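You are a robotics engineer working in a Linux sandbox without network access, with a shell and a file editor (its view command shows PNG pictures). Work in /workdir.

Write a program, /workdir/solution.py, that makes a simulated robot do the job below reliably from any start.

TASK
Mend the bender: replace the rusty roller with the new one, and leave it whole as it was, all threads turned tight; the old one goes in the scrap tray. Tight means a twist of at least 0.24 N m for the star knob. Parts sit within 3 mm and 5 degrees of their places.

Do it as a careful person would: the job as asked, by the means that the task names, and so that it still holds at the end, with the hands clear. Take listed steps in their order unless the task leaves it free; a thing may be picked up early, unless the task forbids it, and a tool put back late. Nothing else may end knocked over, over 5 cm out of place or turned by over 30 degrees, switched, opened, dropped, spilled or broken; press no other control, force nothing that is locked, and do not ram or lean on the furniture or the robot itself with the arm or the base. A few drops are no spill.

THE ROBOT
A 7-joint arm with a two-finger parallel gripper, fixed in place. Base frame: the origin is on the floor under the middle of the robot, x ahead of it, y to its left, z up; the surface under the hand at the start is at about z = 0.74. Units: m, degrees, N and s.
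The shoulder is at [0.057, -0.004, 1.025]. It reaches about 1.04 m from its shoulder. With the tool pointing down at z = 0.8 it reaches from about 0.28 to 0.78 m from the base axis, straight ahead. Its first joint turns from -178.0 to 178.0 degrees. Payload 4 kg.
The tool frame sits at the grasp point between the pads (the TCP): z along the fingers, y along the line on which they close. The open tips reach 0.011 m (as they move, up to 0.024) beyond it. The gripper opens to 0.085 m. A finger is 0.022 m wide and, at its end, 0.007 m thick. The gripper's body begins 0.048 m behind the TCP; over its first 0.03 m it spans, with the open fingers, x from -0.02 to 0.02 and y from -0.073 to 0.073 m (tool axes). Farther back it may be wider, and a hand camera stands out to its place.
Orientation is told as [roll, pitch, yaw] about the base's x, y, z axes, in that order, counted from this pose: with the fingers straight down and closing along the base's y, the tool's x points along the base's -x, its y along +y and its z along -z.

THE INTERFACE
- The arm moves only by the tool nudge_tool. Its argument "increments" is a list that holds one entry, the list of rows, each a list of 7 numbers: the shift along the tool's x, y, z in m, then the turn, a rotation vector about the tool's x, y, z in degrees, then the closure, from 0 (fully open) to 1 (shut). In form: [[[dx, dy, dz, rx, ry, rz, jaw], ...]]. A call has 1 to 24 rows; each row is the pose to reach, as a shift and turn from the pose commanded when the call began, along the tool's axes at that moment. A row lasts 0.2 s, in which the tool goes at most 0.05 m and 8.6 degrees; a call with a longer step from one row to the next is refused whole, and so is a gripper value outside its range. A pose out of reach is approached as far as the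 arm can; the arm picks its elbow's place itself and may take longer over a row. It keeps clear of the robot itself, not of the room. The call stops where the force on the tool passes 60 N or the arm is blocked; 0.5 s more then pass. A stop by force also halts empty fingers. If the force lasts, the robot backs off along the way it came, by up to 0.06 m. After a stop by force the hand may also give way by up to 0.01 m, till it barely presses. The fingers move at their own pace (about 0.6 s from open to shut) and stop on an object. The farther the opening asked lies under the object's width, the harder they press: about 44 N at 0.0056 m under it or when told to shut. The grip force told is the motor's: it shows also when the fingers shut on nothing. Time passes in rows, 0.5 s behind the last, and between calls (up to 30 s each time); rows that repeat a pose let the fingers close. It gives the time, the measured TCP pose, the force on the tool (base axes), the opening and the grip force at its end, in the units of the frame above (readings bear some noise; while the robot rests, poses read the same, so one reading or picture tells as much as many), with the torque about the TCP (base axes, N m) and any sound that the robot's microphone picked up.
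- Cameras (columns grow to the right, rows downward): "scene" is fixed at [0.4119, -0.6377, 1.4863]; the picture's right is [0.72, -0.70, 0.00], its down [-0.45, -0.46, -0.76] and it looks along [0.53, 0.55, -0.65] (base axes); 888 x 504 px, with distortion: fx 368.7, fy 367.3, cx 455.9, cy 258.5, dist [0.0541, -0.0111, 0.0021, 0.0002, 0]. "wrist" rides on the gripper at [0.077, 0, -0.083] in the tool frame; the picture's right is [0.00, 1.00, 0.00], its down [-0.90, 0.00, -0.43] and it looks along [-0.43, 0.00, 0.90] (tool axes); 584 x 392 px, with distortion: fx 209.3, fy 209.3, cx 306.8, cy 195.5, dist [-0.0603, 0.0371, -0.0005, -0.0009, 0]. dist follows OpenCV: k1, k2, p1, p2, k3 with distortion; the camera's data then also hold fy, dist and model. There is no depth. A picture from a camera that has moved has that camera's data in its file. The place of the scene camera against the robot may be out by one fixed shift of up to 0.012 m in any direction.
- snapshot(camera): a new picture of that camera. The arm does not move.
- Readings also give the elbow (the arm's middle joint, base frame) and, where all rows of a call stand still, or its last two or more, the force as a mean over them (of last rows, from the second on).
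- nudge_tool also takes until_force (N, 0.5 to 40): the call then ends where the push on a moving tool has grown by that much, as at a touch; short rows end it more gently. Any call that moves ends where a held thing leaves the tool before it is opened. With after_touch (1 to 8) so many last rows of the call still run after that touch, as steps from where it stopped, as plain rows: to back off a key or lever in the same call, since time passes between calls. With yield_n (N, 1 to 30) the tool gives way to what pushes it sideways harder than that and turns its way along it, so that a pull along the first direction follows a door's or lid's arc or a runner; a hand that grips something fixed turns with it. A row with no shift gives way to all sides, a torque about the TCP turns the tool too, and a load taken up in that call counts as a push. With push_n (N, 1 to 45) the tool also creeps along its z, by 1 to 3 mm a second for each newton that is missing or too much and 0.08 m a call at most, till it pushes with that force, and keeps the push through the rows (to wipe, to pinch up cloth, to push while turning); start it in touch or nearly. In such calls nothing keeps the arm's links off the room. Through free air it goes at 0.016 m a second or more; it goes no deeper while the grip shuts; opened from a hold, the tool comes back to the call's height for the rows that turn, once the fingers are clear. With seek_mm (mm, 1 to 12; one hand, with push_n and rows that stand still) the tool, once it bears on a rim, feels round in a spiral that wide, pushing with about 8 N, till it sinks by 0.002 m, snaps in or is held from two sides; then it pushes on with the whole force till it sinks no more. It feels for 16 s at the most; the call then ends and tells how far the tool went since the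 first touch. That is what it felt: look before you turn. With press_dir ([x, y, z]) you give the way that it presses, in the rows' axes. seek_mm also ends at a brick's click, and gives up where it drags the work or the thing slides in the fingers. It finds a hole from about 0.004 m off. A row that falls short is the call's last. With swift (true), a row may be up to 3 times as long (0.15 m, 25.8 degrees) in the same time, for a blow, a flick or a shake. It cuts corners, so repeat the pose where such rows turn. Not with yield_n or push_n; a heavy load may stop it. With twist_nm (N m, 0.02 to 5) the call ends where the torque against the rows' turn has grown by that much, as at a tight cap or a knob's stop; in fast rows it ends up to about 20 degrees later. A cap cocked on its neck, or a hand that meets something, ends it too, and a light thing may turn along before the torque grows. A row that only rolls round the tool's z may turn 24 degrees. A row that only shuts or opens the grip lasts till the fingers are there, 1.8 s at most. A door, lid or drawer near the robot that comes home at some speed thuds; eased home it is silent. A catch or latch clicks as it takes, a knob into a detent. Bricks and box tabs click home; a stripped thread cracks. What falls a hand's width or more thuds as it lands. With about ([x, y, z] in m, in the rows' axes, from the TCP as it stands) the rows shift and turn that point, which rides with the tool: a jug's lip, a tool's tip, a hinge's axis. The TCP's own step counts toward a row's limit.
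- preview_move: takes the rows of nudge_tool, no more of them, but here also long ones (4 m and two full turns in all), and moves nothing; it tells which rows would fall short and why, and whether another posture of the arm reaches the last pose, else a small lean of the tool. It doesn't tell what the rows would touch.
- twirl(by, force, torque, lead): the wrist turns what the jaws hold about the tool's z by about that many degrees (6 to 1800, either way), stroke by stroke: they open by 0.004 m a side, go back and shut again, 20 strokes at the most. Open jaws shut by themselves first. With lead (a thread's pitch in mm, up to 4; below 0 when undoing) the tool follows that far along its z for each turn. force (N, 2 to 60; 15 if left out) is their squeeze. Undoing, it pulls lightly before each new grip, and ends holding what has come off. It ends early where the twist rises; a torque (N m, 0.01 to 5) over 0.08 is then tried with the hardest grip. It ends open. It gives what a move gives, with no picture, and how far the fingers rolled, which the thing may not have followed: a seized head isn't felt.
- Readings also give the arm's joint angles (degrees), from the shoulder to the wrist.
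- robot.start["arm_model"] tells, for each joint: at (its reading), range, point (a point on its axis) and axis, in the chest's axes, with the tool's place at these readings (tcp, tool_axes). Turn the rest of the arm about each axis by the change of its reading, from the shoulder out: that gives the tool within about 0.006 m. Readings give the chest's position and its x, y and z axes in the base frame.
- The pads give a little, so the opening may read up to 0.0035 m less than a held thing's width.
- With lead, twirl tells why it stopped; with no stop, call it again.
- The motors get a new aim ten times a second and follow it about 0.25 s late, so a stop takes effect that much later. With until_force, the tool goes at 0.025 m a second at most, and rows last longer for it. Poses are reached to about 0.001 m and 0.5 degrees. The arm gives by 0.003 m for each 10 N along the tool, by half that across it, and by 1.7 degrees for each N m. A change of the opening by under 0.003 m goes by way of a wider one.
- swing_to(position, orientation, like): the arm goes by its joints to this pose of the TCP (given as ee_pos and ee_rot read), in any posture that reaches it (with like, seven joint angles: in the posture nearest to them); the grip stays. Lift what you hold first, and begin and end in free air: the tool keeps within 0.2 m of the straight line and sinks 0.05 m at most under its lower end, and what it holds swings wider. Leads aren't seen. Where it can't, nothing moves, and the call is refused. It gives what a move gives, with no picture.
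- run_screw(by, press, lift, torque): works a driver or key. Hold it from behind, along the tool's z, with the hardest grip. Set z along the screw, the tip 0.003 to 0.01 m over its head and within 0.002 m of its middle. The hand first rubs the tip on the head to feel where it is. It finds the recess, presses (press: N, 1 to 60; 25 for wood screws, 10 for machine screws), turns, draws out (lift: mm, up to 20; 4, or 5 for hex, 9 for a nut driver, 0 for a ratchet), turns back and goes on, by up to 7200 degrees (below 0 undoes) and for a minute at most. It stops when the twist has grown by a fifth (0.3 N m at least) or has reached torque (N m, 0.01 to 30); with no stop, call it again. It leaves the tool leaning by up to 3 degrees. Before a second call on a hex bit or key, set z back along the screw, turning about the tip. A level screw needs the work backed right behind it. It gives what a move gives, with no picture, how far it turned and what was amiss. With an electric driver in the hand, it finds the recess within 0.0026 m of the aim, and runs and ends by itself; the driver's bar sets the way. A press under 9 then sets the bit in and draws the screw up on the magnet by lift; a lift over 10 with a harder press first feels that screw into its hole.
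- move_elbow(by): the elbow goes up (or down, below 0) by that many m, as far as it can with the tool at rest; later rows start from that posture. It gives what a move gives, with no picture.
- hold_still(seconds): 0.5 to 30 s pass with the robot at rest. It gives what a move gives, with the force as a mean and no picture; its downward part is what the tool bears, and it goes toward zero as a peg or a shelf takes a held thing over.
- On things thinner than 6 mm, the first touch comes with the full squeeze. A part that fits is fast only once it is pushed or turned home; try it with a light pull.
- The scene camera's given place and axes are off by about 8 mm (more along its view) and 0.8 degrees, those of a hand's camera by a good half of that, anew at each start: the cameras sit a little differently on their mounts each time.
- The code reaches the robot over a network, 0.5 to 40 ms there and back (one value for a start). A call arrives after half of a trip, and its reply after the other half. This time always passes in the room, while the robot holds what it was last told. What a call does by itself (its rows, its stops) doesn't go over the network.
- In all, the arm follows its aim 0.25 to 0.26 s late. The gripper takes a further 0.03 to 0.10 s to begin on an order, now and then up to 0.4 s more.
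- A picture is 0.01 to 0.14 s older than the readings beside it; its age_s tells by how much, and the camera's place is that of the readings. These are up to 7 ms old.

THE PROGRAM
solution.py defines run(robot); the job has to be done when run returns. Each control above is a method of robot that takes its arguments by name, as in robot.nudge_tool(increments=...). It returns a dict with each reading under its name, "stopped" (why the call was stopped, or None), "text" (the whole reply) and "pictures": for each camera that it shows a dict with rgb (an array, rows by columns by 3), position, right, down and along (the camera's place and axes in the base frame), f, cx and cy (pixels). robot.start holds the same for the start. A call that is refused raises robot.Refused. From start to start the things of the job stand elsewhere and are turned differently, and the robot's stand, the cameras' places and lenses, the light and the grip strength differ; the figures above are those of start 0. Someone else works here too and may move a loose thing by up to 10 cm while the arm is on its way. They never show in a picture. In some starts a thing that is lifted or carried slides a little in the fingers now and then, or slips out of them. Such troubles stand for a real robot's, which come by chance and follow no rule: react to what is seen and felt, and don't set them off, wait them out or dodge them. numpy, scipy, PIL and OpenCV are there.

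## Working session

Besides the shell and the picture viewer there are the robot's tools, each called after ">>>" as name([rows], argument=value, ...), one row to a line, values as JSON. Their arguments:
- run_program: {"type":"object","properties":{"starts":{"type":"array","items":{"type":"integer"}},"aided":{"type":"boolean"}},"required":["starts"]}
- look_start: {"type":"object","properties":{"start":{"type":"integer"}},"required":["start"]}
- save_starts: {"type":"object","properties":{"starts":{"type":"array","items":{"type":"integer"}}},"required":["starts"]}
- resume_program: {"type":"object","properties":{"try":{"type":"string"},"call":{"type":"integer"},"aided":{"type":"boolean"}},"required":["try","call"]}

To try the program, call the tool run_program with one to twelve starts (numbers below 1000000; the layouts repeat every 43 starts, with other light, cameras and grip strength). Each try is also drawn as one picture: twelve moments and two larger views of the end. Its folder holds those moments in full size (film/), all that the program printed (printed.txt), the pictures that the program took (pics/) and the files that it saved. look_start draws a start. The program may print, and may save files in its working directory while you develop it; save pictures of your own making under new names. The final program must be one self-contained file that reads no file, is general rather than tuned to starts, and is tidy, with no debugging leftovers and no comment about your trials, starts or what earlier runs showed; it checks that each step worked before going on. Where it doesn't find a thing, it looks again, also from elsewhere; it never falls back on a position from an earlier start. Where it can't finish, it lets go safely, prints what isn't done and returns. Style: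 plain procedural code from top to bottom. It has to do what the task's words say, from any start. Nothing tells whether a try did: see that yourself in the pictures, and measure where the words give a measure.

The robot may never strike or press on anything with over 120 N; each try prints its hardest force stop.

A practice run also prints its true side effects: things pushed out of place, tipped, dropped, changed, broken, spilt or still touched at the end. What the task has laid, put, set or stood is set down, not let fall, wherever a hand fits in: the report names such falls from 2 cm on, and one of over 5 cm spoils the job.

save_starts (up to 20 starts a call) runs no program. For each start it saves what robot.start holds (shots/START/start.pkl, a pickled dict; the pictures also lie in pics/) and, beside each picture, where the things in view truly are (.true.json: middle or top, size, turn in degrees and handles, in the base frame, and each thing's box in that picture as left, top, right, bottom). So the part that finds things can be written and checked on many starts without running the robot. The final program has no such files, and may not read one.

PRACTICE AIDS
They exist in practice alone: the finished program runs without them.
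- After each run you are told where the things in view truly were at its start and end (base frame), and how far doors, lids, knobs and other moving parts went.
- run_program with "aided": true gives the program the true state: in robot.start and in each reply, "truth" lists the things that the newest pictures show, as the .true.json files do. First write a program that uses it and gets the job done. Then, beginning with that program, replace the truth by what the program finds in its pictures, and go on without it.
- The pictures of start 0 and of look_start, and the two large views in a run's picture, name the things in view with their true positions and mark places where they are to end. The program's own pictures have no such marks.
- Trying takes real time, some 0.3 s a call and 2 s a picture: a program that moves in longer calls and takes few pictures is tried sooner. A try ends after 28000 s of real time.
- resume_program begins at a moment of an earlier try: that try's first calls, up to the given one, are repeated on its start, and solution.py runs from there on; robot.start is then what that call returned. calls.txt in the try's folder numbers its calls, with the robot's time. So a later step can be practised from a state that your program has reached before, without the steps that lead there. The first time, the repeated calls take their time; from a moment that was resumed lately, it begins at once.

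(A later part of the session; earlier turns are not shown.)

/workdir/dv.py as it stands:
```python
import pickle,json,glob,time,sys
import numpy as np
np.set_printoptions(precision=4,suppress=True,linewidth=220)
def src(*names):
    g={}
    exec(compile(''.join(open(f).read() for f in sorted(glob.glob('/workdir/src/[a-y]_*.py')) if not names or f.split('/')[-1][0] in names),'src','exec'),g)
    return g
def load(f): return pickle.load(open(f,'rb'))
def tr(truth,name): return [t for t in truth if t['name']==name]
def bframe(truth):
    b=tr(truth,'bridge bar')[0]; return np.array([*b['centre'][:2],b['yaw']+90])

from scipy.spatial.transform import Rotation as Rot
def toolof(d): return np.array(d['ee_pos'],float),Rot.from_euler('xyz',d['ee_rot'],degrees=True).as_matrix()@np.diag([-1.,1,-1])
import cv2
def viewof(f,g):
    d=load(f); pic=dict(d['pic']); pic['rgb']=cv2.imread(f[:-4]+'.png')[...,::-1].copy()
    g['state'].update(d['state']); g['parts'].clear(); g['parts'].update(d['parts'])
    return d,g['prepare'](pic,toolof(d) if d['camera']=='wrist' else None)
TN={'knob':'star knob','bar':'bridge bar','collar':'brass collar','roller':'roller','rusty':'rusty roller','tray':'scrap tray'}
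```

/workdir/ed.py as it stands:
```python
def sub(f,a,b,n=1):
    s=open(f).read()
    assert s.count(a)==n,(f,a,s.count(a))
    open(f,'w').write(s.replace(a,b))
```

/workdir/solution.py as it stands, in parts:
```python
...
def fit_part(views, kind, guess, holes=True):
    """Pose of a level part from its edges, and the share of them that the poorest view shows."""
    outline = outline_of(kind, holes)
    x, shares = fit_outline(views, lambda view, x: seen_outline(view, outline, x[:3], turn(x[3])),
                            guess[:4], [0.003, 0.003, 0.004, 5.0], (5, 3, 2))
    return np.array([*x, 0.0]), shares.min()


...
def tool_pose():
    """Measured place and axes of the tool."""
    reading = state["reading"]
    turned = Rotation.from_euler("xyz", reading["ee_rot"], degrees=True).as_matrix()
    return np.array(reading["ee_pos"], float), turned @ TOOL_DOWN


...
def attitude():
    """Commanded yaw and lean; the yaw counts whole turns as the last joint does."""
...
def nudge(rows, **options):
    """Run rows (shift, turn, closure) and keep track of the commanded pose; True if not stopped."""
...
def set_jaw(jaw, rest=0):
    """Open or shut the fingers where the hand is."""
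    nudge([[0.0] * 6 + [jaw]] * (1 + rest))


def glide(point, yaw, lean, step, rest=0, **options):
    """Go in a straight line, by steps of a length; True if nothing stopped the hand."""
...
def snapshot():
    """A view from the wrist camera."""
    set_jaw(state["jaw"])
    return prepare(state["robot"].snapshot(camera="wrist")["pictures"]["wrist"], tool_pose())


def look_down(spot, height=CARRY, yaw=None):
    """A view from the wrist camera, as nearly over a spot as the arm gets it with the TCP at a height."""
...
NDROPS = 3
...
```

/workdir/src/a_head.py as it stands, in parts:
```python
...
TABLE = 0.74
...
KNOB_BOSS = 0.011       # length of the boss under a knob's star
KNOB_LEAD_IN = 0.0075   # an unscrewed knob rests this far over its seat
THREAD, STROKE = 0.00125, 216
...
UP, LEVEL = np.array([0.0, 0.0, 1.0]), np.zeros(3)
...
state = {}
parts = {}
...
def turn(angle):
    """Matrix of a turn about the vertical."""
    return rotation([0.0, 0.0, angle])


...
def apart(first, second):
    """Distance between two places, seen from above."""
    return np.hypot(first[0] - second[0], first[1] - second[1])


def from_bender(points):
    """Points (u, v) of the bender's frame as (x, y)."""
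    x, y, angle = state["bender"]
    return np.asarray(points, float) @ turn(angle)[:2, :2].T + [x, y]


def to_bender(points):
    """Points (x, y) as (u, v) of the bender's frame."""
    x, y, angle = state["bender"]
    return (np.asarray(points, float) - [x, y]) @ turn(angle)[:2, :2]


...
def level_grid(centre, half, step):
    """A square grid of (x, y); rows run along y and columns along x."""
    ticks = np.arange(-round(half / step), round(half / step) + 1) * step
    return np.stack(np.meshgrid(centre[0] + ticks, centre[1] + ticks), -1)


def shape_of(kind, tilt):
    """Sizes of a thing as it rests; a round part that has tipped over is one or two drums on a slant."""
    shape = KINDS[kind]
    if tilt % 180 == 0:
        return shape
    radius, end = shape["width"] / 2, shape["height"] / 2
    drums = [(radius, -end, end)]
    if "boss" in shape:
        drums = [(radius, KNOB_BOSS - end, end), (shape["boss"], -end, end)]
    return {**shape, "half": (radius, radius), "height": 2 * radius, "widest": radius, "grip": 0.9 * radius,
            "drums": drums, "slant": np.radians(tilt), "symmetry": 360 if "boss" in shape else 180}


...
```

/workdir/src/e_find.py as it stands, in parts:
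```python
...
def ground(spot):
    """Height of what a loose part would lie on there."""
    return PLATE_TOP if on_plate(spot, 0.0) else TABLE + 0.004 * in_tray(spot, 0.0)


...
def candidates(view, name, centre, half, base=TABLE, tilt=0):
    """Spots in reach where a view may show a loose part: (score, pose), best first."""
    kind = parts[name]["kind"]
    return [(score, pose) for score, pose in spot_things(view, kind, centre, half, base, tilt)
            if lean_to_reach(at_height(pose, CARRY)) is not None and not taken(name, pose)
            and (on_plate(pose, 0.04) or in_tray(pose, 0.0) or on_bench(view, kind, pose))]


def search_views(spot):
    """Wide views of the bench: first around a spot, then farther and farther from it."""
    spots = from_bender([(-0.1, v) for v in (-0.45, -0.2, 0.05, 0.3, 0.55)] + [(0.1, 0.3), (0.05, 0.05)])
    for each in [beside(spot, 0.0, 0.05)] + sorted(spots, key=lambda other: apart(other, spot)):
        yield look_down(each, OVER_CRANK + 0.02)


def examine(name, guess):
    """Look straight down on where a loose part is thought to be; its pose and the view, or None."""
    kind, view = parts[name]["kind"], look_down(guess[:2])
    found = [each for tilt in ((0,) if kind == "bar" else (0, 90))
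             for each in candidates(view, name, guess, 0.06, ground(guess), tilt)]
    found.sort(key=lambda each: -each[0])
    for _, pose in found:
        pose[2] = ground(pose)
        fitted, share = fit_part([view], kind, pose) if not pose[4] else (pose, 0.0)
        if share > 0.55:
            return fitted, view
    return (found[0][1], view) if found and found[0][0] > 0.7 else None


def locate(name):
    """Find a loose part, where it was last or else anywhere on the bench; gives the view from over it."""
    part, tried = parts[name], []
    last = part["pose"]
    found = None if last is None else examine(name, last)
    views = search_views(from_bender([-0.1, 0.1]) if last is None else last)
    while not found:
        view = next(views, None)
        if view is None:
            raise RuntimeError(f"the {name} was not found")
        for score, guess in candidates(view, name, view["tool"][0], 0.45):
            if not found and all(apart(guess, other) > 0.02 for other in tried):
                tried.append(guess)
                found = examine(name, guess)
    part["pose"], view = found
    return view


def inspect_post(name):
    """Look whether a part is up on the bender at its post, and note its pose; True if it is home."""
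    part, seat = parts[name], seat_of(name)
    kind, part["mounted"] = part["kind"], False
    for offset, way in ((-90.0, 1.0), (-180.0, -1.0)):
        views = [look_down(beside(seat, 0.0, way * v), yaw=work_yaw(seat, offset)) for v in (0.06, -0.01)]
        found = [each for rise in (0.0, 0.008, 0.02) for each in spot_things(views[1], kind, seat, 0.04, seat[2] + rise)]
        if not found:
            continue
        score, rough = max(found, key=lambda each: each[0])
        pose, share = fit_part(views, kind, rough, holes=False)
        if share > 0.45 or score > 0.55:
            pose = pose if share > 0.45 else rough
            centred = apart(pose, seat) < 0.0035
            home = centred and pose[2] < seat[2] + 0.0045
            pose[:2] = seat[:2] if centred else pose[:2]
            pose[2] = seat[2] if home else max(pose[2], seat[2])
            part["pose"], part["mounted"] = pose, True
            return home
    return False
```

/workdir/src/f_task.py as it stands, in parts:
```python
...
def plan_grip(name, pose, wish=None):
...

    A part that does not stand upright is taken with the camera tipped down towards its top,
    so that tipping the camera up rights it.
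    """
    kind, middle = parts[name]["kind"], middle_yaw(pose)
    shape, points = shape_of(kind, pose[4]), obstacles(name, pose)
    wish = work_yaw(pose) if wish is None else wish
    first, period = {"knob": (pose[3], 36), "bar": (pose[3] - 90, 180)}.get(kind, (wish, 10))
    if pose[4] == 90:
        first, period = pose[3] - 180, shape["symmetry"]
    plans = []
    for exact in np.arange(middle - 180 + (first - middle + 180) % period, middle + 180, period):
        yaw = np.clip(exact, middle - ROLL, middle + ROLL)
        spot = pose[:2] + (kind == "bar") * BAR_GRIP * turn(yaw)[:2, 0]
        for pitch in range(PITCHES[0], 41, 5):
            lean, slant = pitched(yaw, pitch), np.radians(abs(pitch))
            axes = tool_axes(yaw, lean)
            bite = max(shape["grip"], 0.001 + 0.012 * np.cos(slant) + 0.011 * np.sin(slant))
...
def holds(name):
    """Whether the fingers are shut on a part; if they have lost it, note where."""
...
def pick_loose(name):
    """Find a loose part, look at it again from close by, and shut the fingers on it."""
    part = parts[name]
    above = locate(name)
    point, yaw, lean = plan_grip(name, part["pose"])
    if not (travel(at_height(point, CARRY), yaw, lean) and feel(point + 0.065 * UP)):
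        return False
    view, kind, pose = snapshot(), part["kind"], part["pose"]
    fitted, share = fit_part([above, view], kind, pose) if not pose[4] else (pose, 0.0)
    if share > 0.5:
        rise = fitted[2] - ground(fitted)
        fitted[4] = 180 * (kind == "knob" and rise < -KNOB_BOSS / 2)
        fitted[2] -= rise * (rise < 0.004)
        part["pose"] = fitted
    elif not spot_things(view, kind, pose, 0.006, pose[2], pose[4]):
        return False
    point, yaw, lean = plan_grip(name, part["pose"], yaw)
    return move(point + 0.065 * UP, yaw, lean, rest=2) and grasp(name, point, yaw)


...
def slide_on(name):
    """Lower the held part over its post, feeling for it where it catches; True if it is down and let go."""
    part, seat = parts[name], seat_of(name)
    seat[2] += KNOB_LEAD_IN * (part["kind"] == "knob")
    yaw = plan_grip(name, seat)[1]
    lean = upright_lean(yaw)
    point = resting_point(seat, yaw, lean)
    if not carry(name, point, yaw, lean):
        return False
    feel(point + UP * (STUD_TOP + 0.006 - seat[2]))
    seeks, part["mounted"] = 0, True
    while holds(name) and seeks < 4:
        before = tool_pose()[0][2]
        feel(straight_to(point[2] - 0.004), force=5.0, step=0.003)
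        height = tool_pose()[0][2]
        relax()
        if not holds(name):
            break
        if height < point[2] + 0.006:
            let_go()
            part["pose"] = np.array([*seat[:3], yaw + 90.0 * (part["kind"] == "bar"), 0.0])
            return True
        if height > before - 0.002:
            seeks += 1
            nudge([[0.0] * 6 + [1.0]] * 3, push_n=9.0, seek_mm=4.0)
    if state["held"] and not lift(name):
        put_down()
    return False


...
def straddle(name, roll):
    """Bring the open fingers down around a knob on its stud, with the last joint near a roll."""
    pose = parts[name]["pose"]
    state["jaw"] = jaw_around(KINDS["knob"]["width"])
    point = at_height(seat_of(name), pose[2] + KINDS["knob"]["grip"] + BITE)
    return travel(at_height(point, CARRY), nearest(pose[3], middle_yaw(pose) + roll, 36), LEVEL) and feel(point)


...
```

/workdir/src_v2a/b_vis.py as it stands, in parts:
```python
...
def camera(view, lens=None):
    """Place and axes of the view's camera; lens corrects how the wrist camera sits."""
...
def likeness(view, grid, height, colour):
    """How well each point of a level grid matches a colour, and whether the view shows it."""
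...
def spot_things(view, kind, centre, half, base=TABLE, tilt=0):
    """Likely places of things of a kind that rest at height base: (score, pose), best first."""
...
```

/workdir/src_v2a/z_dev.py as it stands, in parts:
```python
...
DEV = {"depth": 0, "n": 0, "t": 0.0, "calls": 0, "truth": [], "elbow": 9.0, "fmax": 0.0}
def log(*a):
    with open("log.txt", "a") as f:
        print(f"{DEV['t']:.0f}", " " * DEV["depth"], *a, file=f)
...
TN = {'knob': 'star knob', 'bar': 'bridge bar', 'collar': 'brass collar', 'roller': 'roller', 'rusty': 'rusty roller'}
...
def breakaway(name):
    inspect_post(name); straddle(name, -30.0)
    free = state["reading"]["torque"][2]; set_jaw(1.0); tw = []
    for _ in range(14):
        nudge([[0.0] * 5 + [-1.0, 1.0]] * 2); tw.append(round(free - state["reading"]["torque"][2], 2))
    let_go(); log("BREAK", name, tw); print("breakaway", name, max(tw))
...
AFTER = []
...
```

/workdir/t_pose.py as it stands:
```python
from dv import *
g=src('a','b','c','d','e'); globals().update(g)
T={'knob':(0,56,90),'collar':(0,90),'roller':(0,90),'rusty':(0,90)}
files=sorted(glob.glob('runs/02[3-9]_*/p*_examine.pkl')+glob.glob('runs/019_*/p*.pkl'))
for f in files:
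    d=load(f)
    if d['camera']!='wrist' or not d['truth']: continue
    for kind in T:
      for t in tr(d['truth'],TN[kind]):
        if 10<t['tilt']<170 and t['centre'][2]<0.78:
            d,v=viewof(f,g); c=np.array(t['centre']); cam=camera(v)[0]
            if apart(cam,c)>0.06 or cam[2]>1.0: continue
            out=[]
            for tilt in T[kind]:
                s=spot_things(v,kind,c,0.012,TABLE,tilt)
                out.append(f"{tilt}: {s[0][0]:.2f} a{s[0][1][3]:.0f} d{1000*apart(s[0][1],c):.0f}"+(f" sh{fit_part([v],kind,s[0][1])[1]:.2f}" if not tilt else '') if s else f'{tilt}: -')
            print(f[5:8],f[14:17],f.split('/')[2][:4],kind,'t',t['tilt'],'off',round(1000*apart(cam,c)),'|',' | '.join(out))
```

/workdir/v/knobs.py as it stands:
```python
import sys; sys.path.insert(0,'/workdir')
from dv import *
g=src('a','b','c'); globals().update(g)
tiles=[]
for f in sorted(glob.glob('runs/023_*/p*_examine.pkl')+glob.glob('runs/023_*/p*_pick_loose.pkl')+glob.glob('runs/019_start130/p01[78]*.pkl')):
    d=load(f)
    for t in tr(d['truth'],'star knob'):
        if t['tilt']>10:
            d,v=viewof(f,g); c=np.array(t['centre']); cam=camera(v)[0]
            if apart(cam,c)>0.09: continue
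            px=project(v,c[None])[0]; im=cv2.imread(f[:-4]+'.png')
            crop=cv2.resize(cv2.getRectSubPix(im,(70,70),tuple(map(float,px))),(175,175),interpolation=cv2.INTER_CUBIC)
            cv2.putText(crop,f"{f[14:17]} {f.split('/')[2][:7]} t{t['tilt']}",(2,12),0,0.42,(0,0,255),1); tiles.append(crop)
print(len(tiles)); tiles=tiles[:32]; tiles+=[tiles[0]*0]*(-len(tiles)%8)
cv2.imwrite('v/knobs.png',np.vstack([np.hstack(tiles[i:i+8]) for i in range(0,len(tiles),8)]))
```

```bash
cd /workdir && python3 v/knobs.py && python3 t_pose.py 2>&1 | head -50
```

```text
20
019 130 p017 knob t 90 off 5 | 0: 0.51 a24 d3 sh0.47 | 56: 0.57 a180 d3 | 90: 0.80 a168 d2
019 139 p031 collar t 90 off 3 | 0: 0.49 a0 d4 sh0.38 | 90: 0.88 a36 d2
019 139 p034 rusty t 90 off 3 | 0: 0.69 a0 d0 sh0.27 | 90: 0.90 a24 d0
023 142 p058 knob t 53 off 13 | 0: 0.61 a60 d4 sh0.45 | 56: 0.63 a96 d0 | 90: 0.72 a348 d3
023 142 p061 knob t 90 off 9 | 0: - | 56: 0.43 a0 d6 | 90: 0.63 a216 d2
023 143 p049 knob t 53 off 51 | 0: 0.58 a24 d0 sh0.42 | 56: 0.64 a252 d2 | 90: 0.76 a252 d2
023 143 p056 knob t 58 off 9 | 0: 0.70 a48 d4 sh0.38 | 56: 0.71 a84 d0 | 90: 0.73 a96 d2
023 143 p065 knob t 57 off 3 | 0: 0.68 a60 d4 sh0.39 | 56: 0.70 a108 d0 | 90: 0.75 a108 d2
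023 144 p027 knob t 58 off 10 | 0: 0.43 a36 d4 sh0.42 | 56: 0.42 a348 d3 | 90: 0.49 a0 d4
023 145 p022 knob t 57 off 8 | 0: 0.53 a0 d3 sh0.39 | 56: 0.58 a108 d4 | 90: 0.69 a216 d3
023 146 p053 knob t 58 off 12 | 0: 0.68 a24 d4 sh0.42 | 56: 0.68 a60 d0 | 90: 0.71 a312 d4
023 146 p056 knob t 90 off 9 | 0: 0.46 a36 d4 sh0.43 | 56: 0.53 a0 d2 | 90: 0.77 a336 d0
```

View /workdir/v/knobs.png

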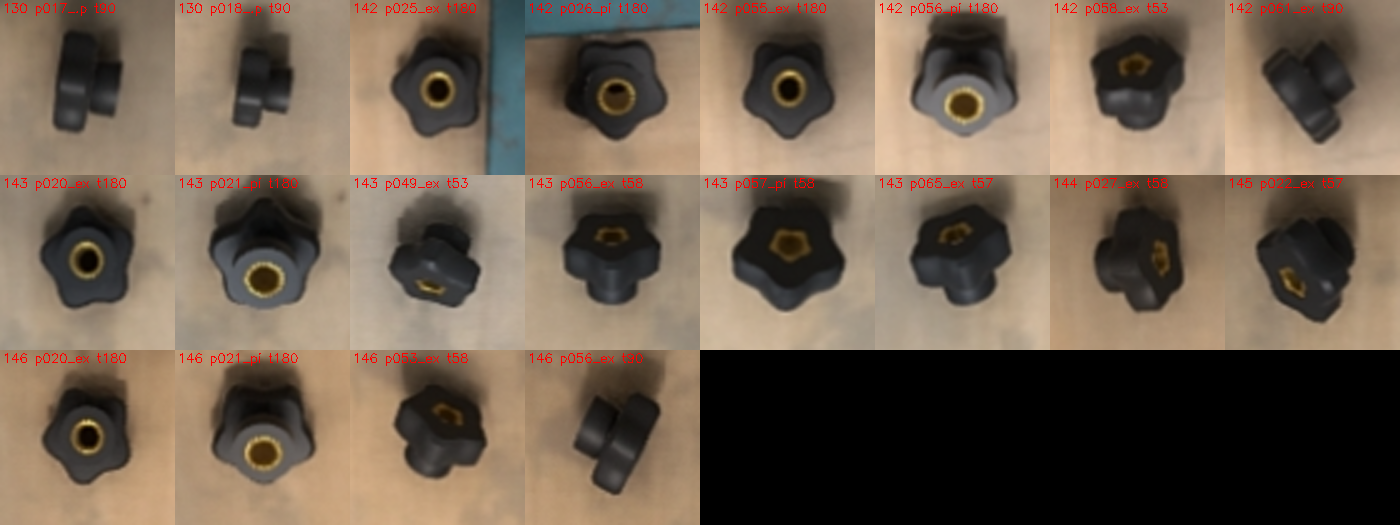

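```bash
cd /workdir && sed -n '/^def shape_of/,$p' src_v2a/a_head.py; cat ed.py; cat summ.py | head -40
```

```text
def shape_of(kind, tilt):
    """Sizes of a thing as seen from above; a round part on its side shows as a box."""
    shape = KINDS[kind]
    if tilt != 90:
        return shape
    width = shape["width"]
    return {**shape, "half": (shape["height"] / 2, width / 2), "height": width, "widest": width / 2,
            "grip": 0.45 * width, "symmetry": 360 if "boss" in shape else 180}


def outside(shape, offsets, angle):
    """How far points lie outside a turned shape; offsets are from its middle."""
    u, v = np.moveaxis(offsets @ turn(angle)[:2, :2], -1, 0)
    if not np.ndim(shape["half"]):
        return np.hypot(u, v) - shape["half"] - shape.get("lobes", 0.0) * np.cos(5 * np.arctan2(v, u))
    half_u, half_v = shape["half"]
    half_v = np.where(u < KNOB_BOSS - half_u, shape.get("boss", half_v), half_v)
    return np.maximum(np.abs(u) - half_u, np.abs(v) - half_v)
def sub(f,a,b,n=1):
    s=open(f).read()
    assert s.count(a)==n,(f,a,s.count(a))
    open(f,'w').write(s.replace(a,b))
import sys,re,glob
for r in sorted(glob.glob(f'runs/{sys.argv[1]}_start*'),key=lambda s:int(s.split('start')[1])):
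    L=open(r+'/log.txt').read().split('\n'); out=[]
    for l in L:
        m=re.search(r'INHAND (.*) off \[(.*)\] tilt (\S+) w (\S+)',l)
        if m:
            o=[float(x) for x in m[2].split()]
            if max(map(abs,o))>2.4: out.append(f"{l.split()[0]} {m[1]} {o} t{m[3]}")
        elif re.search(r'= False|= None$',l) and not re.search(r'< (relax|bring|take_stock)',l): out.append(re.sub(r'\s+',' ',l).replace(' = False',' F').replace('< ','').replace(' = None',' N'))
        elif 'seek_mm' in l: out.append(l.split()[0]+' seek')
        elif 'move_elbow' in l: out.append(l.split()[0]+' elbow')
        elif 'search_views' in l: out.append(l.split()[0]+' search')
        elif 'Error' in l or ' END ' in l or ' DROP ' in l or ' BREAK ' in l: out.append(re.sub(r'\s+',' ',l))
    print(r[5:],'|',' ; '.join(out)[:int(sys.argv[2]) if len(sys.argv)>2 else 900])
```

```bash
cd /workdir && cp -r src src_v2b && python3 - <<'E'
s=open('src/a_head.py').read(); o=open('src_v2a/a_head.py').read()
s=s[:s.index('def shape_of')]+o[o.index('def shape_of'):]
s=s.replace("    if tilt != 90:\n","    if tilt % 180 == 0:\n").replace("a round part on its side shows as a box","a round part that has tipped over shows as a box")
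open('src/a_head.py','w').write(s)
E
cat > t_tip.py <<'E'
from dv import *
g=src('a','b','c','d','e'); globals().update(g)
files=sorted(glob.glob('runs/02[3-9]_*/p*_examine.pkl')+glob.glob('runs/019_start130/p017*.pkl'))
tiles=[]; nup=0
for f in files:
    d=load(f)
    if d['camera']!='wrist' or not d['truth']: continue
    for t in tr(d['truth'],'star knob'):
        if t['centre'][2]<0.78:
            d,v=viewof(f,g); c=np.array(t['centre']); cam=camera(v)[0]
            if apart(cam,c)>0.06 or cam[2]>1.0: continue
            if t['tilt']<5:
                nup+=1
                if nup>8: continue
            s=sorted([e for tilt in (0,90) for e in spot_things(v,'knob',c,0.012,TABLE,tilt)],key=lambda e:-e[0])
            pose=s[0][1]
            grid=level_grid(pose,0.024,0.0005)
            out=[]
            brass=likeness(v,grid,TABLE+0.02,'yellow')[0]*(np.linalg.norm(grid-pose[:2],axis=2)<0.016)
            body=np.maximum(likeness(v,grid,TABLE+0.016,'black')[0],likeness(v,grid,TABLE+0.016,'yellow')[0])
            cb=(grid*body[...,None]).sum((0,1))/body.sum()
            cy=(grid*brass[...,None]).sum((0,1))/max(brass.sum(),1e-6)
            ang=lambda w: np.degrees(np.arctan2(w[1],w[0]))
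            print(f[5:8],f[14:17],f.split('/')[2][:4],'t',t['tilt'],'off',round(1000*apart(cam,c)),f'sc {s[0][0]:.2f} T{pose[4]:.0f} brass {brass.sum()*.25:.0f}mm2 body {body.sum()*.25:.0f} | tmpl d{1000*apart(pose,c):.1f} o{1000*apart(cy,pose):.1f} a{ang(cy-pose[:2]):.0f} | blob d{1000*apart(cb,c):.1f} o{1000*apart(cy,cb):.1f} a{ang(cy-cb):.0f} | true o{1000*apart(cy,c):.1f} a{ang(cy-c[:2]):.0f} z{c[2]:.4f}')
E
python3 t_tip.py
```

```text
019 130 p017 t 90 off 5 sc 0.80 T90 brass 0mm2 body 581 | tmpl d2.0 o370.0 a179 | blob d2.1 o369.0 a179 | true o370.1 a179 z0.7570
023 142 p025 t 180 off 6 sc 0.54 T0 brass 49mm2 body 782 | tmpl d2.0 o1.8 a-169 | blob d5.9 o5.7 a-180 | true o0.4 a-61 z0.7520
023 142 p055 t 180 off 4 sc 0.66 T0 brass 55mm2 body 598 | tmpl d0.0 o1.1 a42 | blob d0.9 o0.2 a62 | true o1.1 a42 z0.7520
023 142 p058 t 53 off 13 sc 0.71 T90 brass 60mm2 body 685 | tmpl d2.8 o6.9 a83 | blob d3.2 o5.8 a97 | true o9.0 a98 z0.7550
023 142 p061 t 90 off 9 sc 0.64 T90 brass 0mm2 body 439 | tmpl d2.0 o557.7 a170 | blob d0.9 o557.2 a170 | true o558.0 a170 z0.7570
023 143 p020 t 180 off 13 sc 0.72 T0 brass 40mm2 body 667 | tmpl d0.0 o1.3 a117 | blob d1.3 o1.4 a175 | true o1.3 a117 z0.7520
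023 143 p049 t 53 off 51 sc 0.75 T90 brass 22mm2 body 687 | tmpl d2.0 o11.5 a-103 | blob d1.0 o9.0 a-112 | true o9.6 a-106 z0.7550
023 143 p052 t 0 off 13 sc 0.86 T0 brass 51mm2 body 754 | tmpl d0.0 o1.3 a110 | blob d1.2 o0.2 a165 | true o1.3 a110 z0.7520
023 143 p056 t 58 off 9 sc 0.72 T90 brass 43mm2 body 758 | tmpl d2.0 o12.3 a91 | blob d2.4 o8.0 a91 | true o10.3 a91 z0.7550
023 143 p065 t 57 off 3 sc 0.75 T90 brass 38mm2 body 749 | tmpl d2.0 o12.6 a103 | blob d2.6 o8.1 a107 | true o10.7 a105 z0.7550
023 143 p068 t 0 off 13 sc 0.82 T0 brass 56mm2 body 737 | tmpl d0.0 o0.9 a95 | blob d0.3 o0.6 a81 | true o0.9 a95 z0.7520
023 144 p027 t 58 off 10 sc 0.48 T90 brass 49mm2 body 480 | tmpl d4.5 o13.0 a0 | blob d1.4 o8.4 a6 | true o9.2 a13 z0.7550
023 145 p022 t 57 off 8 sc 0.68 T90 brass 43mm2 body 630 | tmpl d2.8 o12.6 a-138 | blob d0.1 o9.7 a-139 | true o9.8 a-139 z0.7550
023 146 p020 t 180 off 8 sc 0.64 T0 brass 38mm2 body 568 | tmpl d0.0 o0.6 a86 | blob d1.3 o0.8 a-140 | true o0.6 a86 z0.7520
023 146 p049 t 0 off 3 sc 0.73 T0 brass 48mm2 body 649 | tmpl d0.0 o0.7 a47 | blob d0.4 o0.4 a21 | true o0.7 a47 z0.7520
023 146 p053 t 58 off 12 sc 0.70 T90 brass 49mm2 body 724 | tmpl d4.0 o6.7 a51 | blob d3.0 o7.2 a66 | true o10.2 a65 z0.7550
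023 146 p056 t 90 off 9 sc 0.77 T90 brass 1mm2 body 543 | tmpl d0.0 o13.0 a82 | blob d1.3 o13.4 a88 | true o13.0 a82 z0.7570
023 146 p059 t 0 off 3 sc 0.74 T0 brass 43mm2 body 645 | tmpl d0.0 o0.7 a31 | blob d0.6 o0.1 a-14 | true o0.7 a31 z0.7520
023 150 p037 t 0 off 1 sc 0.77 T0 brass 66mm2 body 694 | tmpl d0.0 o0.6 a68 | blob d0.5 o0.3 a137 | true o0.6 a68 z0.7520
023 150 p041 t 0 off 2 sc 0.74 T0 brass 72mm2 body 668 | tmpl d0.0 o0.5 a141 | blob d0.4 o0.1 a-154 | true o0.5 a141 z0.7520
023 152 p037 t 0 off 2 sc 0.83 T0 brass 45mm2 body 721 | tmpl d0.0 o0.7 a129 | blob d0.7 o0.2 a-165 | true o0.7 a129 z0.7520
```

```bash
cd /workdir && python3 - <<'E'
from ed import sub
sub('src/a_head.py',"KNOB_LEAD_IN = 0.0075 ","KNOB_SLANT = 56         # the tilt of a knob that rests on its boss and two lobes\nKNOB_LEAD_IN = 0.0075 ")
s=open('src/e_find.py').read()
a=s.index('def examine('); b=s.index('def locate(')
s=s[:a]+'''def tipped_knob(view, pose):
    """Pose of a spotted knob by its brass core: hidden when it lies on its side, off centre when it leans."""
    grid = level_grid(pose, 0.016, 0.0005)
    brass = likeness(view, grid, pose[2] + 0.02, "yellow")[0]
    if brass.mean() < 0.01:
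        return pose if pose[4] else None
    x, y = np.average(grid, (0, 1), np.dstack([brass, brass])) - pose[:2]
    if np.hypot(x, y) < 0.004:
        return np.array([*pose[:4], 0.0])
    return np.array([*pose[:3], np.degrees(np.arctan2(y, x)), KNOB_SLANT])


def examine(name, guess):
    """Look straight down on where a loose part is thought to be; its pose or None, and the view."""
    kind = parts[name]["kind"]
    for _ in range(2):
        view = look_down(guess[:2])
        found = [each for tilt in ((0,) if kind == "bar" else (0, 90))
                 for each in candidates(view, name, guess, 0.06, ground(guess), tilt)]
        if not found:
            return None, view
        found.sort(key=lambda each: -each[0])
        for _, pose in found:
            pose[2] = ground(pose)
            fitted, share = fit_part([view], kind, pose) if not pose[4] else (pose, 0.0)
            if share > 0.55:
                return fitted, view
        score, pose = found[0]
        if apart(pose, guess) < 0.015:
            break
        guess = pose
    if kind == "knob":
        return tipped_knob(view, pose), view
    return (pose if score > 0.7 else None), view


'''+s[b:]
a=s.index('def locate('); b=s.index('def inspect_post(')
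s=s[:a]+'''def locate(name):
    """Find a loose part, where it was last or else anywhere on the bench; gives the view from over it."""
    last, tried = parts[name]["pose"], []
    views = search_views(from_bender([-0.1, 0.1]) if last is None else last)
    guesses = [] if last is None else [last]
    while True:
        for guess in guesses:
            pose, view = examine(name, guess)
            if pose is not None:
                parts[name]["pose"] = pose
                return view
        view = next(views, None)
        if view is None:
            raise RuntimeError(f"the {name} was not found")
        guesses = [guess for _, guess in candidates(view, name, view["tool"][0], 0.45)
                   if all(apart(guess, other) > 0.02 for other in tried)]
        tried += guesses


'''+s[b:]
open('src/e_find.py','w').write(s)
sub('src/e_find.py',"        if share > 0.45 or score > 0.55:\n","        if share > 0.45 or score > (0.55 if apart(rough, seat) < 0.015 else 0.7):\n")
sub('src/f_task.py',"    if pose[4] == 90:\n","    if pose[4] % 180:\n")
sub('src/f_task.py',"    elif not spot_things(view, kind, pose, 0.006, pose[2], pose[4]):","    elif not pose[4] and not spot_things(view, kind, pose, 0.006, pose[2]):")
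sub('src/f_task.py',"    while holds(name) and seeks < 4:\n","    while holds(name) and seeks < 4 and apart(tool_pose()[0], point) < 0.006:\n")
sub('src/z_dev.py','''    inspect_post(name); straddle(name, -30.0)
    free = state["reading"]["torque"][2]; set_jaw(1.0); tw = []
    for _ in range(14):
        nudge([[0.0] * 5 + [-1.0, 1.0]] * 2);''','''    inspect_post(name); parts[name]["pose"][3] += 18; straddle(name, -30.0)
    free = state["reading"]["torque"][2]; set_jaw(1.0); tw = []
    for _ in range(14):
        nudge([[0.0] * 5 + [-1.5, 1.0]] * 2);''')
E
cat > exp/kslips.py <<'E'
real_lift = lift
def lift(name):
    if "rng" not in DEV:
        DEV["rng"] = rng = np.random.default_rng(int(state["robot"].start["pictures"]["wrist"]["rgb"].sum()))
        DEV["plan"] = set(rng.choice(5, NDROPS, replace=False).tolist()); DEV["lifts"] = 0
    rng = DEV["rng"]
    ok = real_lift(name)
    if "knob" not in name: return ok
    DEV["lifts"] += 1
    if ok and DEV["lifts"] - 1 in DEV["plan"]:
        side = turn(state["bender"][2] + rng.uniform(120, 240))[:, 0] * rng.choice([0.004, 0.012, 0.03, 0.06])
        glide(state["aim"][0] + side - UP * rng.uniform(0, 0.012), *attitude(), 0.02)
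        set_jaw(0.1, rest=2); nudge([[0, 0, -0.03, 0, 0, 0, 0.1]] * 4); set_jaw(1.0)
        ok = holds(name)
        truth = state["robot"].robot.snapshot(camera="scene").get("truth") or []
        log("DROP", name, np.round(side[:2], 3), [(to_bender(t["centre"][:2]).round(3).tolist(), t["centre"][2], t["tilt"]) for t in truth if t["name"] == TN[parts[name]["kind"]]])
    return ok
AFTER += [lambda: breakaway("first knob"), lambda: breakaway("second knob")]
E
cat > t_tip2.py <<'E'
from dv import *
g=src('a','b','c','d','e'); globals().update(g)
for f in sorted(glob.glob('runs/023_*/p*_examine.pkl')+glob.glob('runs/019_start130/p017*.pkl')):
    d=load(f)
    if d['camera']!='wrist' or not d['truth']: continue
    for t in tr(d['truth'],'star knob'):
        if t['centre'][2]<0.78 and 5<t['tilt']<170:
            d,v=viewof(f,g); c=np.array(t['centre']); cam=camera(v)[0]
            if apart(cam,c)>0.06 or cam[2]>1.0: continue
            s=sorted([e for tilt in (0,90) for e in spot_things(v,'knob',c,0.012,TABLE,tilt)],key=lambda e:-e[0])
            print(f[14:17],t['tilt'],tipped_knob(v,s[0][1]))
E
python3 t_tip2.py; ./mk.sh && (echo "NDROPS = 2"; cat exp/kslips.py) >> solution.py
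```

```text
130 90 [  0.37   -0.005   0.74  168.     90.   ]
142 53 [ 0.544  -0.118   0.74   83.5142 56.    ]
142 90 [  0.549  -0.098   0.74  216.     90.   ]
143 53 [   0.535    -0.273     0.74   -103.4437   56.    ]
143 58 [ 0.498   0.09    0.74   90.9494 56.    ]
143 57 [  0.467    0.012    0.74   102.9833  56.    ]
144 58 [ 0.531   0.023   0.74   -0.3404 56.    ]
145 57 [   0.513     0.12      0.74   -137.8877   56.    ]
146 58 [ 0.543   0.233   0.74   49.7763 56.    ]
146 90 [  0.542   0.257   0.74  336.     90.   ]
1302 solution.py
```

>>> run_program(starts=[142,143,144,145,146,130], aided=true)

```text
start 142: the program ran to its end; ended at 594 s after 348 calls; force stops 0; side effects: none; picture: runs/024_start142/film.png
truly, at the start (base frame, m): roller middle [0.688, 0.133, 0.776], turned -90.0 degrees; brass collar middle [0.688, 0.133, 0.799], turned -90.0 degrees; roller middle [0.537, 0.093, 0.756], turned -168.0 degrees; brass collar middle [0.688, 0.017, 0.799], turned -90.0 degrees; bridge bar middle [0.688, 0.075, 0.811], turned -90.0 degrees; star knob middle [0.688, 0.133, 0.827], turned -90.0 degrees; star knob middle [0.688, 0.017, 0.827], turned -90.0 degrees; rusty roller middle [0.688, 0.017, 0.776], turned -90.0 degrees; scrap tray top [0.698, -0.255, 0.744], turned -90.0 degrees; scrap tray middle [0.698, -0.255, 0.757], turned -90.0 degrees
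truly, at the end (base frame, m): roller middle [0.688, 0.133, 0.776], turned -90.0 degrees; brass collar middle [0.688, 0.133, 0.799], turned -90.0 degrees; roller middle [0.537, 0.093, 0.756], turned -168.0 degrees; brass collar middle [0.688, 0.017, 0.799], turned -90.0 degrees; bridge bar middle [0.688, 0.076, 0.811], turned -89.0 degrees; star knob middle [0.619, 0.111, 0.758], turned -42.0 degrees; star knob middle [0.568, -0.076, 0.752], turned -106.0 degrees; rusty roller middle [0.688, 0.017, 0.776], turned -90.0 degrees; scrap tray top [0.698, -0.255, 0.744], turned -90.0 degrees; bender crank middle [0.769, 0.104, 0.823], turned to 0.0 degrees (shut 0.0, open 360.0); scrap tray middle [0.698, -0.255, 0.757], turned -90.0 degrees; bender leaflet middle [0.971, -0.178, 0.873], turned -84.0 degrees
truly, parts that move: bender crank turns from 0 (shut) to 360 (open) degrees: 0 at the start, 0 to 0 on the way, 0 at the end
Stopped: the second knob could not be brought to its place.
Not done: take off the second knob; take off the bar; take off the collar; scrap the rusty roller; put on the new roller; put on the collar; put on the bar; screw on the first knob; screw on the second knob
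breakaway first knob 0.34
breakaway second knob 0.3

start 143: the program ran to its end; ended at 1048 s after 606 calls; force stops 0; side effects: none; picture: runs/024_start143/film.png
truly, at the start (base frame, m): roller middle [0.638, -0.017, 0.776], turned -90.0 degrees; brass collar middle [0.638, -0.017, 0.799], turned -90.0 degrees; roller middle [0.731, 0.122, 0.756], turned -33.0 degrees; brass collar middle [0.638, -0.133, 0.799], turned -90.0 degrees; bridge bar middle [0.638, -0.075, 0.811], turned -90.0 degrees; star knob middle [0.638, -0.017, 0.827], turned -90.0 degrees; star knob middle [0.638, -0.133, 0.827], turned -90.0 degrees; rusty roller middle [0.638, -0.133, 0.776], turned -90.0 degrees; scrap tray top [0.648, -0.405, 0.744], turned -90.0 degrees; bender crank middle [0.719, -0.046, 0.823], turned to 0.0 degrees (shut 0.0, open 360.0)
truly, at the end (base frame, m): roller middle [0.638, -0.017, 0.776], turned -90.0 degrees; brass collar middle [0.638, -0.017, 0.799], turned -90.0 degrees; roller middle [0.638, -0.133, 0.776], turned -33.0 degrees; brass collar middle [0.638, -0.133, 0.799], turned -91.0 degrees; bridge bar middle [0.639, -0.076, 0.811], turned -90.0 degrees; star knob middle [0.638, -0.017, 0.827], turned 111.0 degrees; star knob middle [0.638, -0.133, 0.827], turned 79.0 degrees; rusty roller middle [0.649, -0.406, 0.76], turned -88.0 degrees; scrap tray top [0.648, -0.405, 0.744], turned -90.0 degrees; bender crank middle [0.719, -0.046, 0.823], turned to 0.0 degrees (shut 0.0, open 360.0); scrap tray middle [0.648, -0.405, 0.757], turned -90.0 degrees; bender leaflet middle [0.924, -0.355, 0.873], turned -97.0 degrees
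truly, parts that move: bender crank turns from 0 (shut) to 360 (open) degrees: 0 at the start, 0 to 0 on the way, 0 at the end
The bender is mended, and the rusty roller is in the scrap tray.
breakaway first knob 0.46
breakaway second knob 0.72

start 144: the program ran to its end; ended at 446 s after 284 calls; force stops 0; side effects: none; picture: runs/024_start144/film.png
truly, at the start (base frame, m): roller middle [0.638, 0.183, 0.776], turned -90.0 degrees; brass collar middle [0.638, 0.183, 0.799], turned -90.0 degrees; roller middle [0.648, 0.311, 0.756], turned -30.0 degrees; brass collar middle [0.638, 0.067, 0.799], turned -90.0 degrees; bridge bar middle [0.638, 0.125, 0.811], turned -90.0 degrees; star knob middle [0.638, 0.183, 0.827], turned -90.0 degrees; star knob middle [0.638, 0.067, 0.827], turned -90.0 degrees; rusty roller middle [0.638, 0.067, 0.776], turned -90.0 degrees; scrap tray top [0.648, -0.205, 0.744], turned -90.0 degrees; bender crank middle [0.719, 0.154, 0.823], turned to 0.0 degrees (shut 0.0, open 360.0)
truly, at the end (base frame, m): roller middle [0.638, 0.183, 0.776], turned -90.0 degrees; brass collar middle [0.638, 0.183, 0.799], turned -90.0 degrees; roller middle [0.648, 0.311, 0.756], turned -30.0 degrees; brass collar middle [0.638, 0.067, 0.799], turned -90.0 degrees; bridge bar middle [0.638, 0.125, 0.811], turned -90.0 degrees; star knob middle [0.638, 0.183, 0.827], turned -69.0 degrees; star knob middle [0.289, 0.27, 0.755], turned -120.0 degrees; rusty roller middle [0.638, 0.067, 0.776], turned -90.0 degrees; scrap tray top [0.648, -0.205, 0.744], turned -90.0 degrees; bender crank middle [0.719, 0.154, 0.823], turned to -0.0 degrees (shut 0.0, open 360.0); scrap tray middle [0.648, -0.205, 0.757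], turned -90.0 degrees; bender leaflet middle [0.898, -0.147, 0.873], turned -100.0 degrees
truly, parts that move: bender crank turns from 0 (shut) to 360 (open) degrees: 0 at the start, 0 to 0 on the way, -0 at the end
Stopped: the first knob could not be brought to its place.
Not done: take off the first knob; take off the second knob; take off the bar; take off the collar; scrap the rusty roller; put on the new roller; put on the collar; put on the bar; screw on the first knob; screw on the second knob
breakaway first knob 0.27
breakaway second knob 0.08

start 145: the program ran to its end; ended at 1090 s after 635 calls; force stops 0; side effects: none; picture: runs/024_start145/film.png
truly, at the start (base frame, m): roller middle [0.638, 0.183, 0.776], turned -90.0 degrees; brass collar middle [0.638, 0.183, 0.799], turned -90.0 degrees; roller middle [0.505, 0.187, 0.756], turned -60.0 degrees; brass collar middle [0.638, 0.067, 0.799], turned -90.0 degrees; bridge bar middle [0.638, 0.125, 0.811], turned -90.0 degrees; star knob middle [0.638, 0.183, 0.827], turned -90.0 degrees; star knob middle [0.638, 0.067, 0.827], turned -90.0 degrees; rusty roller middle [0.638, 0.067, 0.776], turned -90.0 degrees; scrap tray top [0.648, -0.205, 0.744], turned -90.0 degrees; bender crank middle [0.719, 0.154, 0.823], turned to 0.0 degrees (shut 0.0, open 360.0); scrap tray middle [0.648, -0.205, 0.757], turned -90.0 degrees
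truly, at the end (base frame, m): roller middle [0.638, 0.183, 0.776], turned -90.0 degrees; brass collar middle [0.638, 0.183, 0.799], turned -90.0 degrees; roller middle [0.638, 0.067, 0.776], turned -60.0 degrees; brass collar middle [0.638, 0.067, 0.799], turned -90.0 degrees; bridge bar middle [0.639, 0.125, 0.811], turned -90.0 degrees; star knob middle [0.638, 0.183, 0.827], turned -133.0 degrees; star knob middle [0.638, 0.067, 0.827], turned 24.0 degrees; rusty roller middle [0.65, -0.207, 0.76], turned -90.0 degrees; scrap tray top [0.648, -0.205, 0.744], turned -90.0 degrees; bender crank middle [0.719, 0.154, 0.823], turned to 0.0 degrees (shut 0.0, open 360.0); scrap tray middle [0.648, -0.205, 0.757], turned -90.0 degrees; bender leaflet middle [0.894, -0.14, 0.873], turned -86.0 degrees
truly, parts that move: bender crank turns from 0 (shut) to 360 (open) degrees: 0 at the start, 0 to 0 on the way, 0 at the end
The bender is mended, and the rusty roller is in the scrap tray.
breakaway first knob 0.61
breakaway second knob 0.43

start 146: the program ran to its end; ended at 693 s after 411 calls; force stops 0; side effects: none; picture: runs/024_start146/film.png
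truly, at the start (base frame, m): roller middle [0.688, 0.133, 0.776], turned -90.0 degrees; brass collar middle [0.688, 0.133, 0.799], turned -90.0 degrees; roller middle [0.684, 0.271, 0.756], turned 169.0 degrees; brass collar middle [0.688, 0.017, 0.799], turned -90.0 degrees; bridge bar middle [0.688, 0.075, 0.811], turned -90.0 degrees; star knob middle [0.688, 0.133, 0.827], turned -90.0 degrees; star knob middle [0.688, 0.017, 0.827], turned -90.0 degrees; rusty roller middle [0.688, 0.017, 0.776], turned -90.0 degrees; scrap tray top [0.698, -0.255, 0.744], turned -90.0 degrees; bender crank middle [0.769, 0.104, 0.823], turned to 0.0 degrees (shut 0.0, open 360.0)
truly, at the end (base frame, m): roller middle [0.688, 0.133, 0.776], turned -90.0 degrees; brass collar middle [0.688, 0.133, 0.799], turned -90.0 degrees; roller middle [0.688, 0.017, 0.776], turned 172.0 degrees; brass collar middle [0.688, 0.017, 0.799], turned -90.0 degrees; bridge bar middle [0.688, 0.076, 0.811], turned -90.0 degrees; star knob middle [0.57, 0.227, 0.752], turned -105.0 degrees; star knob middle [0.575, -0.17, 0.752], turned -97.0 degrees; rusty roller middle [0.698, -0.255, 0.76], turned -90.0 degrees; scrap tray top [0.698, -0.255, 0.744], turned -90.0 degrees; bender crank middle [0.769, 0.104, 0.823], turned to 0.0 degrees (shut 0.0, open 360.0); bender leaflet middle [0.996, -0.125, 0.873], turned -86.0 degrees; scrap tray middle [0.698, -0.255, 0.757], turned -90.0 degrees
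truly, parts that move: bender crank turns from 0 (shut) to 360 (open) degrees: 0 at the start, 0 to 0 on the way, 0 at the end
Stopped: the first knob is out of reach.
Not done: screw on the first knob; screw on the second knob
breakaway first knob 0.27
breakaway second knob 0.21

start 130: the program ran to its end; ended at 1154 s after 671 calls; force stops 0; side effects: none; picture: runs/024_start130/film.png
truly, at the start (base frame, m): roller middle [0.638, 0.083, 0.776], turned -90.0 degrees; brass collar middle [0.638, 0.083, 0.799], turned -90.0 degrees; roller middle [0.44, 0.086, 0.756], turned 116.0 degrees; brass collar middle [0.638, -0.033, 0.799], turned -90.0 degrees; bridge bar middle [0.638, 0.025, 0.811], turned -90.0 degrees; star knob middle [0.638, 0.083, 0.827], turned -90.0 degrees; star knob middle [0.638, -0.033, 0.827], turned -90.0 degrees; rusty roller middle [0.638, -0.033, 0.776], turned -90.0 degrees; scrap tray top [0.648, -0.305, 0.744], turned -90.0 degrees; scrap tray middle [0.648, -0.305, 0.757], turned -90.0 degrees; bender crank middle [0.719, 0.054, 0.823], turned to 0.0 degrees (shut 0.0, open 360.0)
truly, at the end (base frame, m): roller middle [0.638, 0.083, 0.776], turned -90.0 degrees; brass collar middle [0.638, 0.083, 0.799], turned -90.0 degrees; roller middle [0.638, -0.033, 0.776], turned 116.0 degrees; brass collar middle [0.638, -0.033, 0.799], turned -90.0 degrees; bridge bar middle [0.639, 0.024, 0.811], turned -90.0 degrees; star knob middle [0.638, 0.083, 0.827], turned -176.0 degrees; star knob middle [0.638, -0.033, 0.827], turned 118.0 degrees; rusty roller middle [0.647, -0.304, 0.76], turned -90.0 degrees; scrap tray top [0.648, -0.305, 0.744], turned -90.0 degrees; bender crank middle [0.719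, 0.054, 0.823], turned to 0.0 degrees (shut 0.0, open 360.0); bender leaflet middle [0.97, -0.144, 0.873], turned -88.0 degrees; scrap tray middle [0.648, -0.305, 0.757], turned -90.0 degrees
truly, parts that move: bender crank turns from 0 (shut) to 360 (open) degrees: 0 at the start, 0 to 0 on the way, 0 at the end
The bender is mended, and the rusty roller is in the scrap tray.
breakaway first knob 0.55
breakaway second knob 0.59
```

```bash
cd /workdir && python3 summ.py 024 1500
```

```text
024_start130 | 195 DROP first knob [-0.027 0.014] [([-0.0, 0.058], 0.827, 0), ([-0.123, 0.005], 0.755, 57)] ; 208 inspect_post first knob F ; 217 search ; 234 pick_loose first knob F ; 234 take_hold first knob F ; 246 search ; 269 star knob [-3.7, 1.4, 4.1] t33 ; 412 DROP second knob [-0.028 -0.01 ] [([-0.14, 0.002], 0.755, 53), ([-0.127, -0.16], 0.752, 0)] ; 425 inspect_post second knob F ; 433 search ; 446 search ; 465 elbow ; 468 elbow ; 470 elbow ; 470 move F ; 470 travel F ; 470 pick_loose second knob F ; 470 take_hold second knob F ; 482 search ; 536 star knob [4.6, -0.1, 1.3] t28 ; 1089 END elbow 1.0658 fmax 12.2 ; 1122 BREAK first knob [0.55, 0.38, 0.48, 0.17, 0.15, -0.02, 0.26, 0.3, -0.09, 0.26, 0.11, 0.03, 0.02, -0.22] ; 1154 BREAK second knob [0.5, 0.17, 0.5, 0.59, 0.02, 0.23, 0.46, -0.06, 0.3, 0.32, -0.15, 0.25, 0.18, 0.24]
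024_start142 | 324 DROP second knob [-0.012 0.002] [([-0.069, 0.036], 0.758, 159), ([-0.12, -0.15], 0.752, 0)] ; 338 inspect_post second knob F ; 355 pick_loose second knob F ; 355 take_hold second knob F ; 372 pick_loose second knob F ; 372 take_hold second knob F ; 388 pick_loose second knob F ; 388 take_hold second knob F ; 406 pick_loose second knob F ; 406 take_hold second knob F ; 425 pick_loose second knob F ; 425 take_hold second knob F ; 446 pick_loose second knob F ; 446 take_hold second knob F ; 468 pick_loose second knob F ; 468 take_hold second knob F ; 488 pick_loose second knob F ; 488 take_hold second knob F ; 511 pick_loose second knob F ; 511 take_hold second knob F ; 521 END elbow 1.1941 fmax 12.5 ; 533 inspect_post first knob F ; 539 straddle first knob F ; 556 BREAK first knob [0.22, 0.19, 0.15, 0.11, 0.21, 0.24, 0.28, 0.23, 0.34, 0.28, 0.26, 0.32, 0.29, 0.26] ; 570 inspect_post second knob F ; 577 straddle second knob F ; 594 BREAK second knob [0.14, 0.21, 0.17, 0.18, 0.17, 0.18, 0.14, 0.14, 0.04, 0.18, 0.17, 0.25, 0.26, 0.3]
024_start143 | 319 DROP second knob [-0.041 0.044] [([-0.363, 0.051], 0.757, 90), ([-0.119, -0.149], 0.752, 0)] ; 326 search ; 634 seek ; 790 close_on second knob F ; 790 pick_loose second knob F ; 790 take_hold second knob F ; 816 DROP second knob [-0.004 0.001] [([-0.106, 0.138], 0.752, 0), ([-0.0, -0.058], 0.827, 0)] ; 985 END elbow 0.8859 fmax 11.8 ; 1016 BREAK first knob [0.32, 0.23, 0.08, 0.31, 0.46, 0.38, 0.39, 0.28, 0.24, -0.15, 0.13, -0.09, 0.18, 0.16] ; 1048 BREAK second knob [0.72, 0.61, 0.31, 0.04, -0.06, 0.3, 0.47, -0.06, 0.19, 0.38, -0.13, 0.05, 0.26, -0.09]
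024_start144 | 192 DROP first knob [-0.011 -0.004] [([-0.0, 0.058], 0.827, 0), ([-0.349, 0.145], 0.755, 57)] ; 204 inspect_post first knob F ; 212 search ; 216 search ; 231 pick_loose first knob F ; 231 take_hold first knob F ; 249 pick_loose first knob F ; 249 take_hold first knob F ; 267 pick_loose first knob F ; 267 take_hold first knob F ; 285 pick_loose first knob F ; 285 take_hold first knob F ; 303 pick_loose first knob F ; 303 take_hold first knob F ; 321 pick_loose first knob F ; 321 take_hold first knob F ; 339 pick_loose first knob F ; 339 take_hold first knob F ; 357 pick_loose first knob F ; 357 take_hold first knob F ; 374 pick_loose first knob F ; 374 take_hold first knob F ; 382 END elbow 1.1869 fmax 11.9 ; 395 inspect_post first knob F ; 400 straddle first knob F ; 416 BREAK first knob [0.25, 0.23, 0.26, 0.22, 0.21, 0.23, 0.21, 0.23, 0.21, 0.15, 0.16, 0.18, 0.27, 0.21] ; 446 BREAK second knob [0.08, 0.08, 0.05, 0.02, 0.03, 0.03, 0.02, 0.01, 0.02, 0.02, 0.04, 0.03, 0.05, 0.07]
024_start145 | 187 DROP first knob [-0.004 -0.002] [([0.0, 0.058], 0.827, 0), ([-0.198, -0.102], 0.755, 57)] ; 202 inspect_post first knob F ; 209 search ; 233 star knob [-1.8, 0.2, 3.5] t31 ; 618 DROP first knob [-0.025 -0.016] [([-0.12, 0.15], 0.752, 0), ([-0.107, -0.163], 0.752, 180)] ; 678 star knob [-3.1, -1.2, 4.2] t33 ; 1024 END elbow 1.0528 fmax 13.0 ; 1056 BREAK first knob [0.61, 0.12, 0.3, 0.59, 0.56, 0.27, 0.18, 0.07, 0.34, 0.32, -0.09, 0.29, 0.15, 0.23] ; 1090 BREAK second knob [0.43, 0.2, -0.05, -0.07, -0.02, 0.2, 0.2, 0.03, -0.18, 0.23, -0.07, 0.06, 0.1, 0.03]
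024_start146 | 563 pick_loose first knob F ; 563 take_hold first knob F ; 571 search ; 588 pick_loose first knob F ; 588 take_hold first knob F ; 608 pick_loose first knob F ; 608 take_hold first knob F ; 621 END elbow 1.147 fmax 11.0 ; 634 inspect_post first knob F ; 640 straddle first knob F ; 657 BREAK first knob [0.11, 0.15, 0.06, 0.1, 0.13, 0.22, 0.12, 0.2, 0.27, 0.25, 0.22, 0.2, 0.22, 0.22] ; 671 inspect_post second knob F ; 677 straddle second knob F ; 694 BREAK second knob [0.11, 0.13, 0.21, 0.16, 0.17, 0.19, 0.17, 0.2, 0.18, 0.16, 0.16, 0.13, 0.16, 0.17]
```

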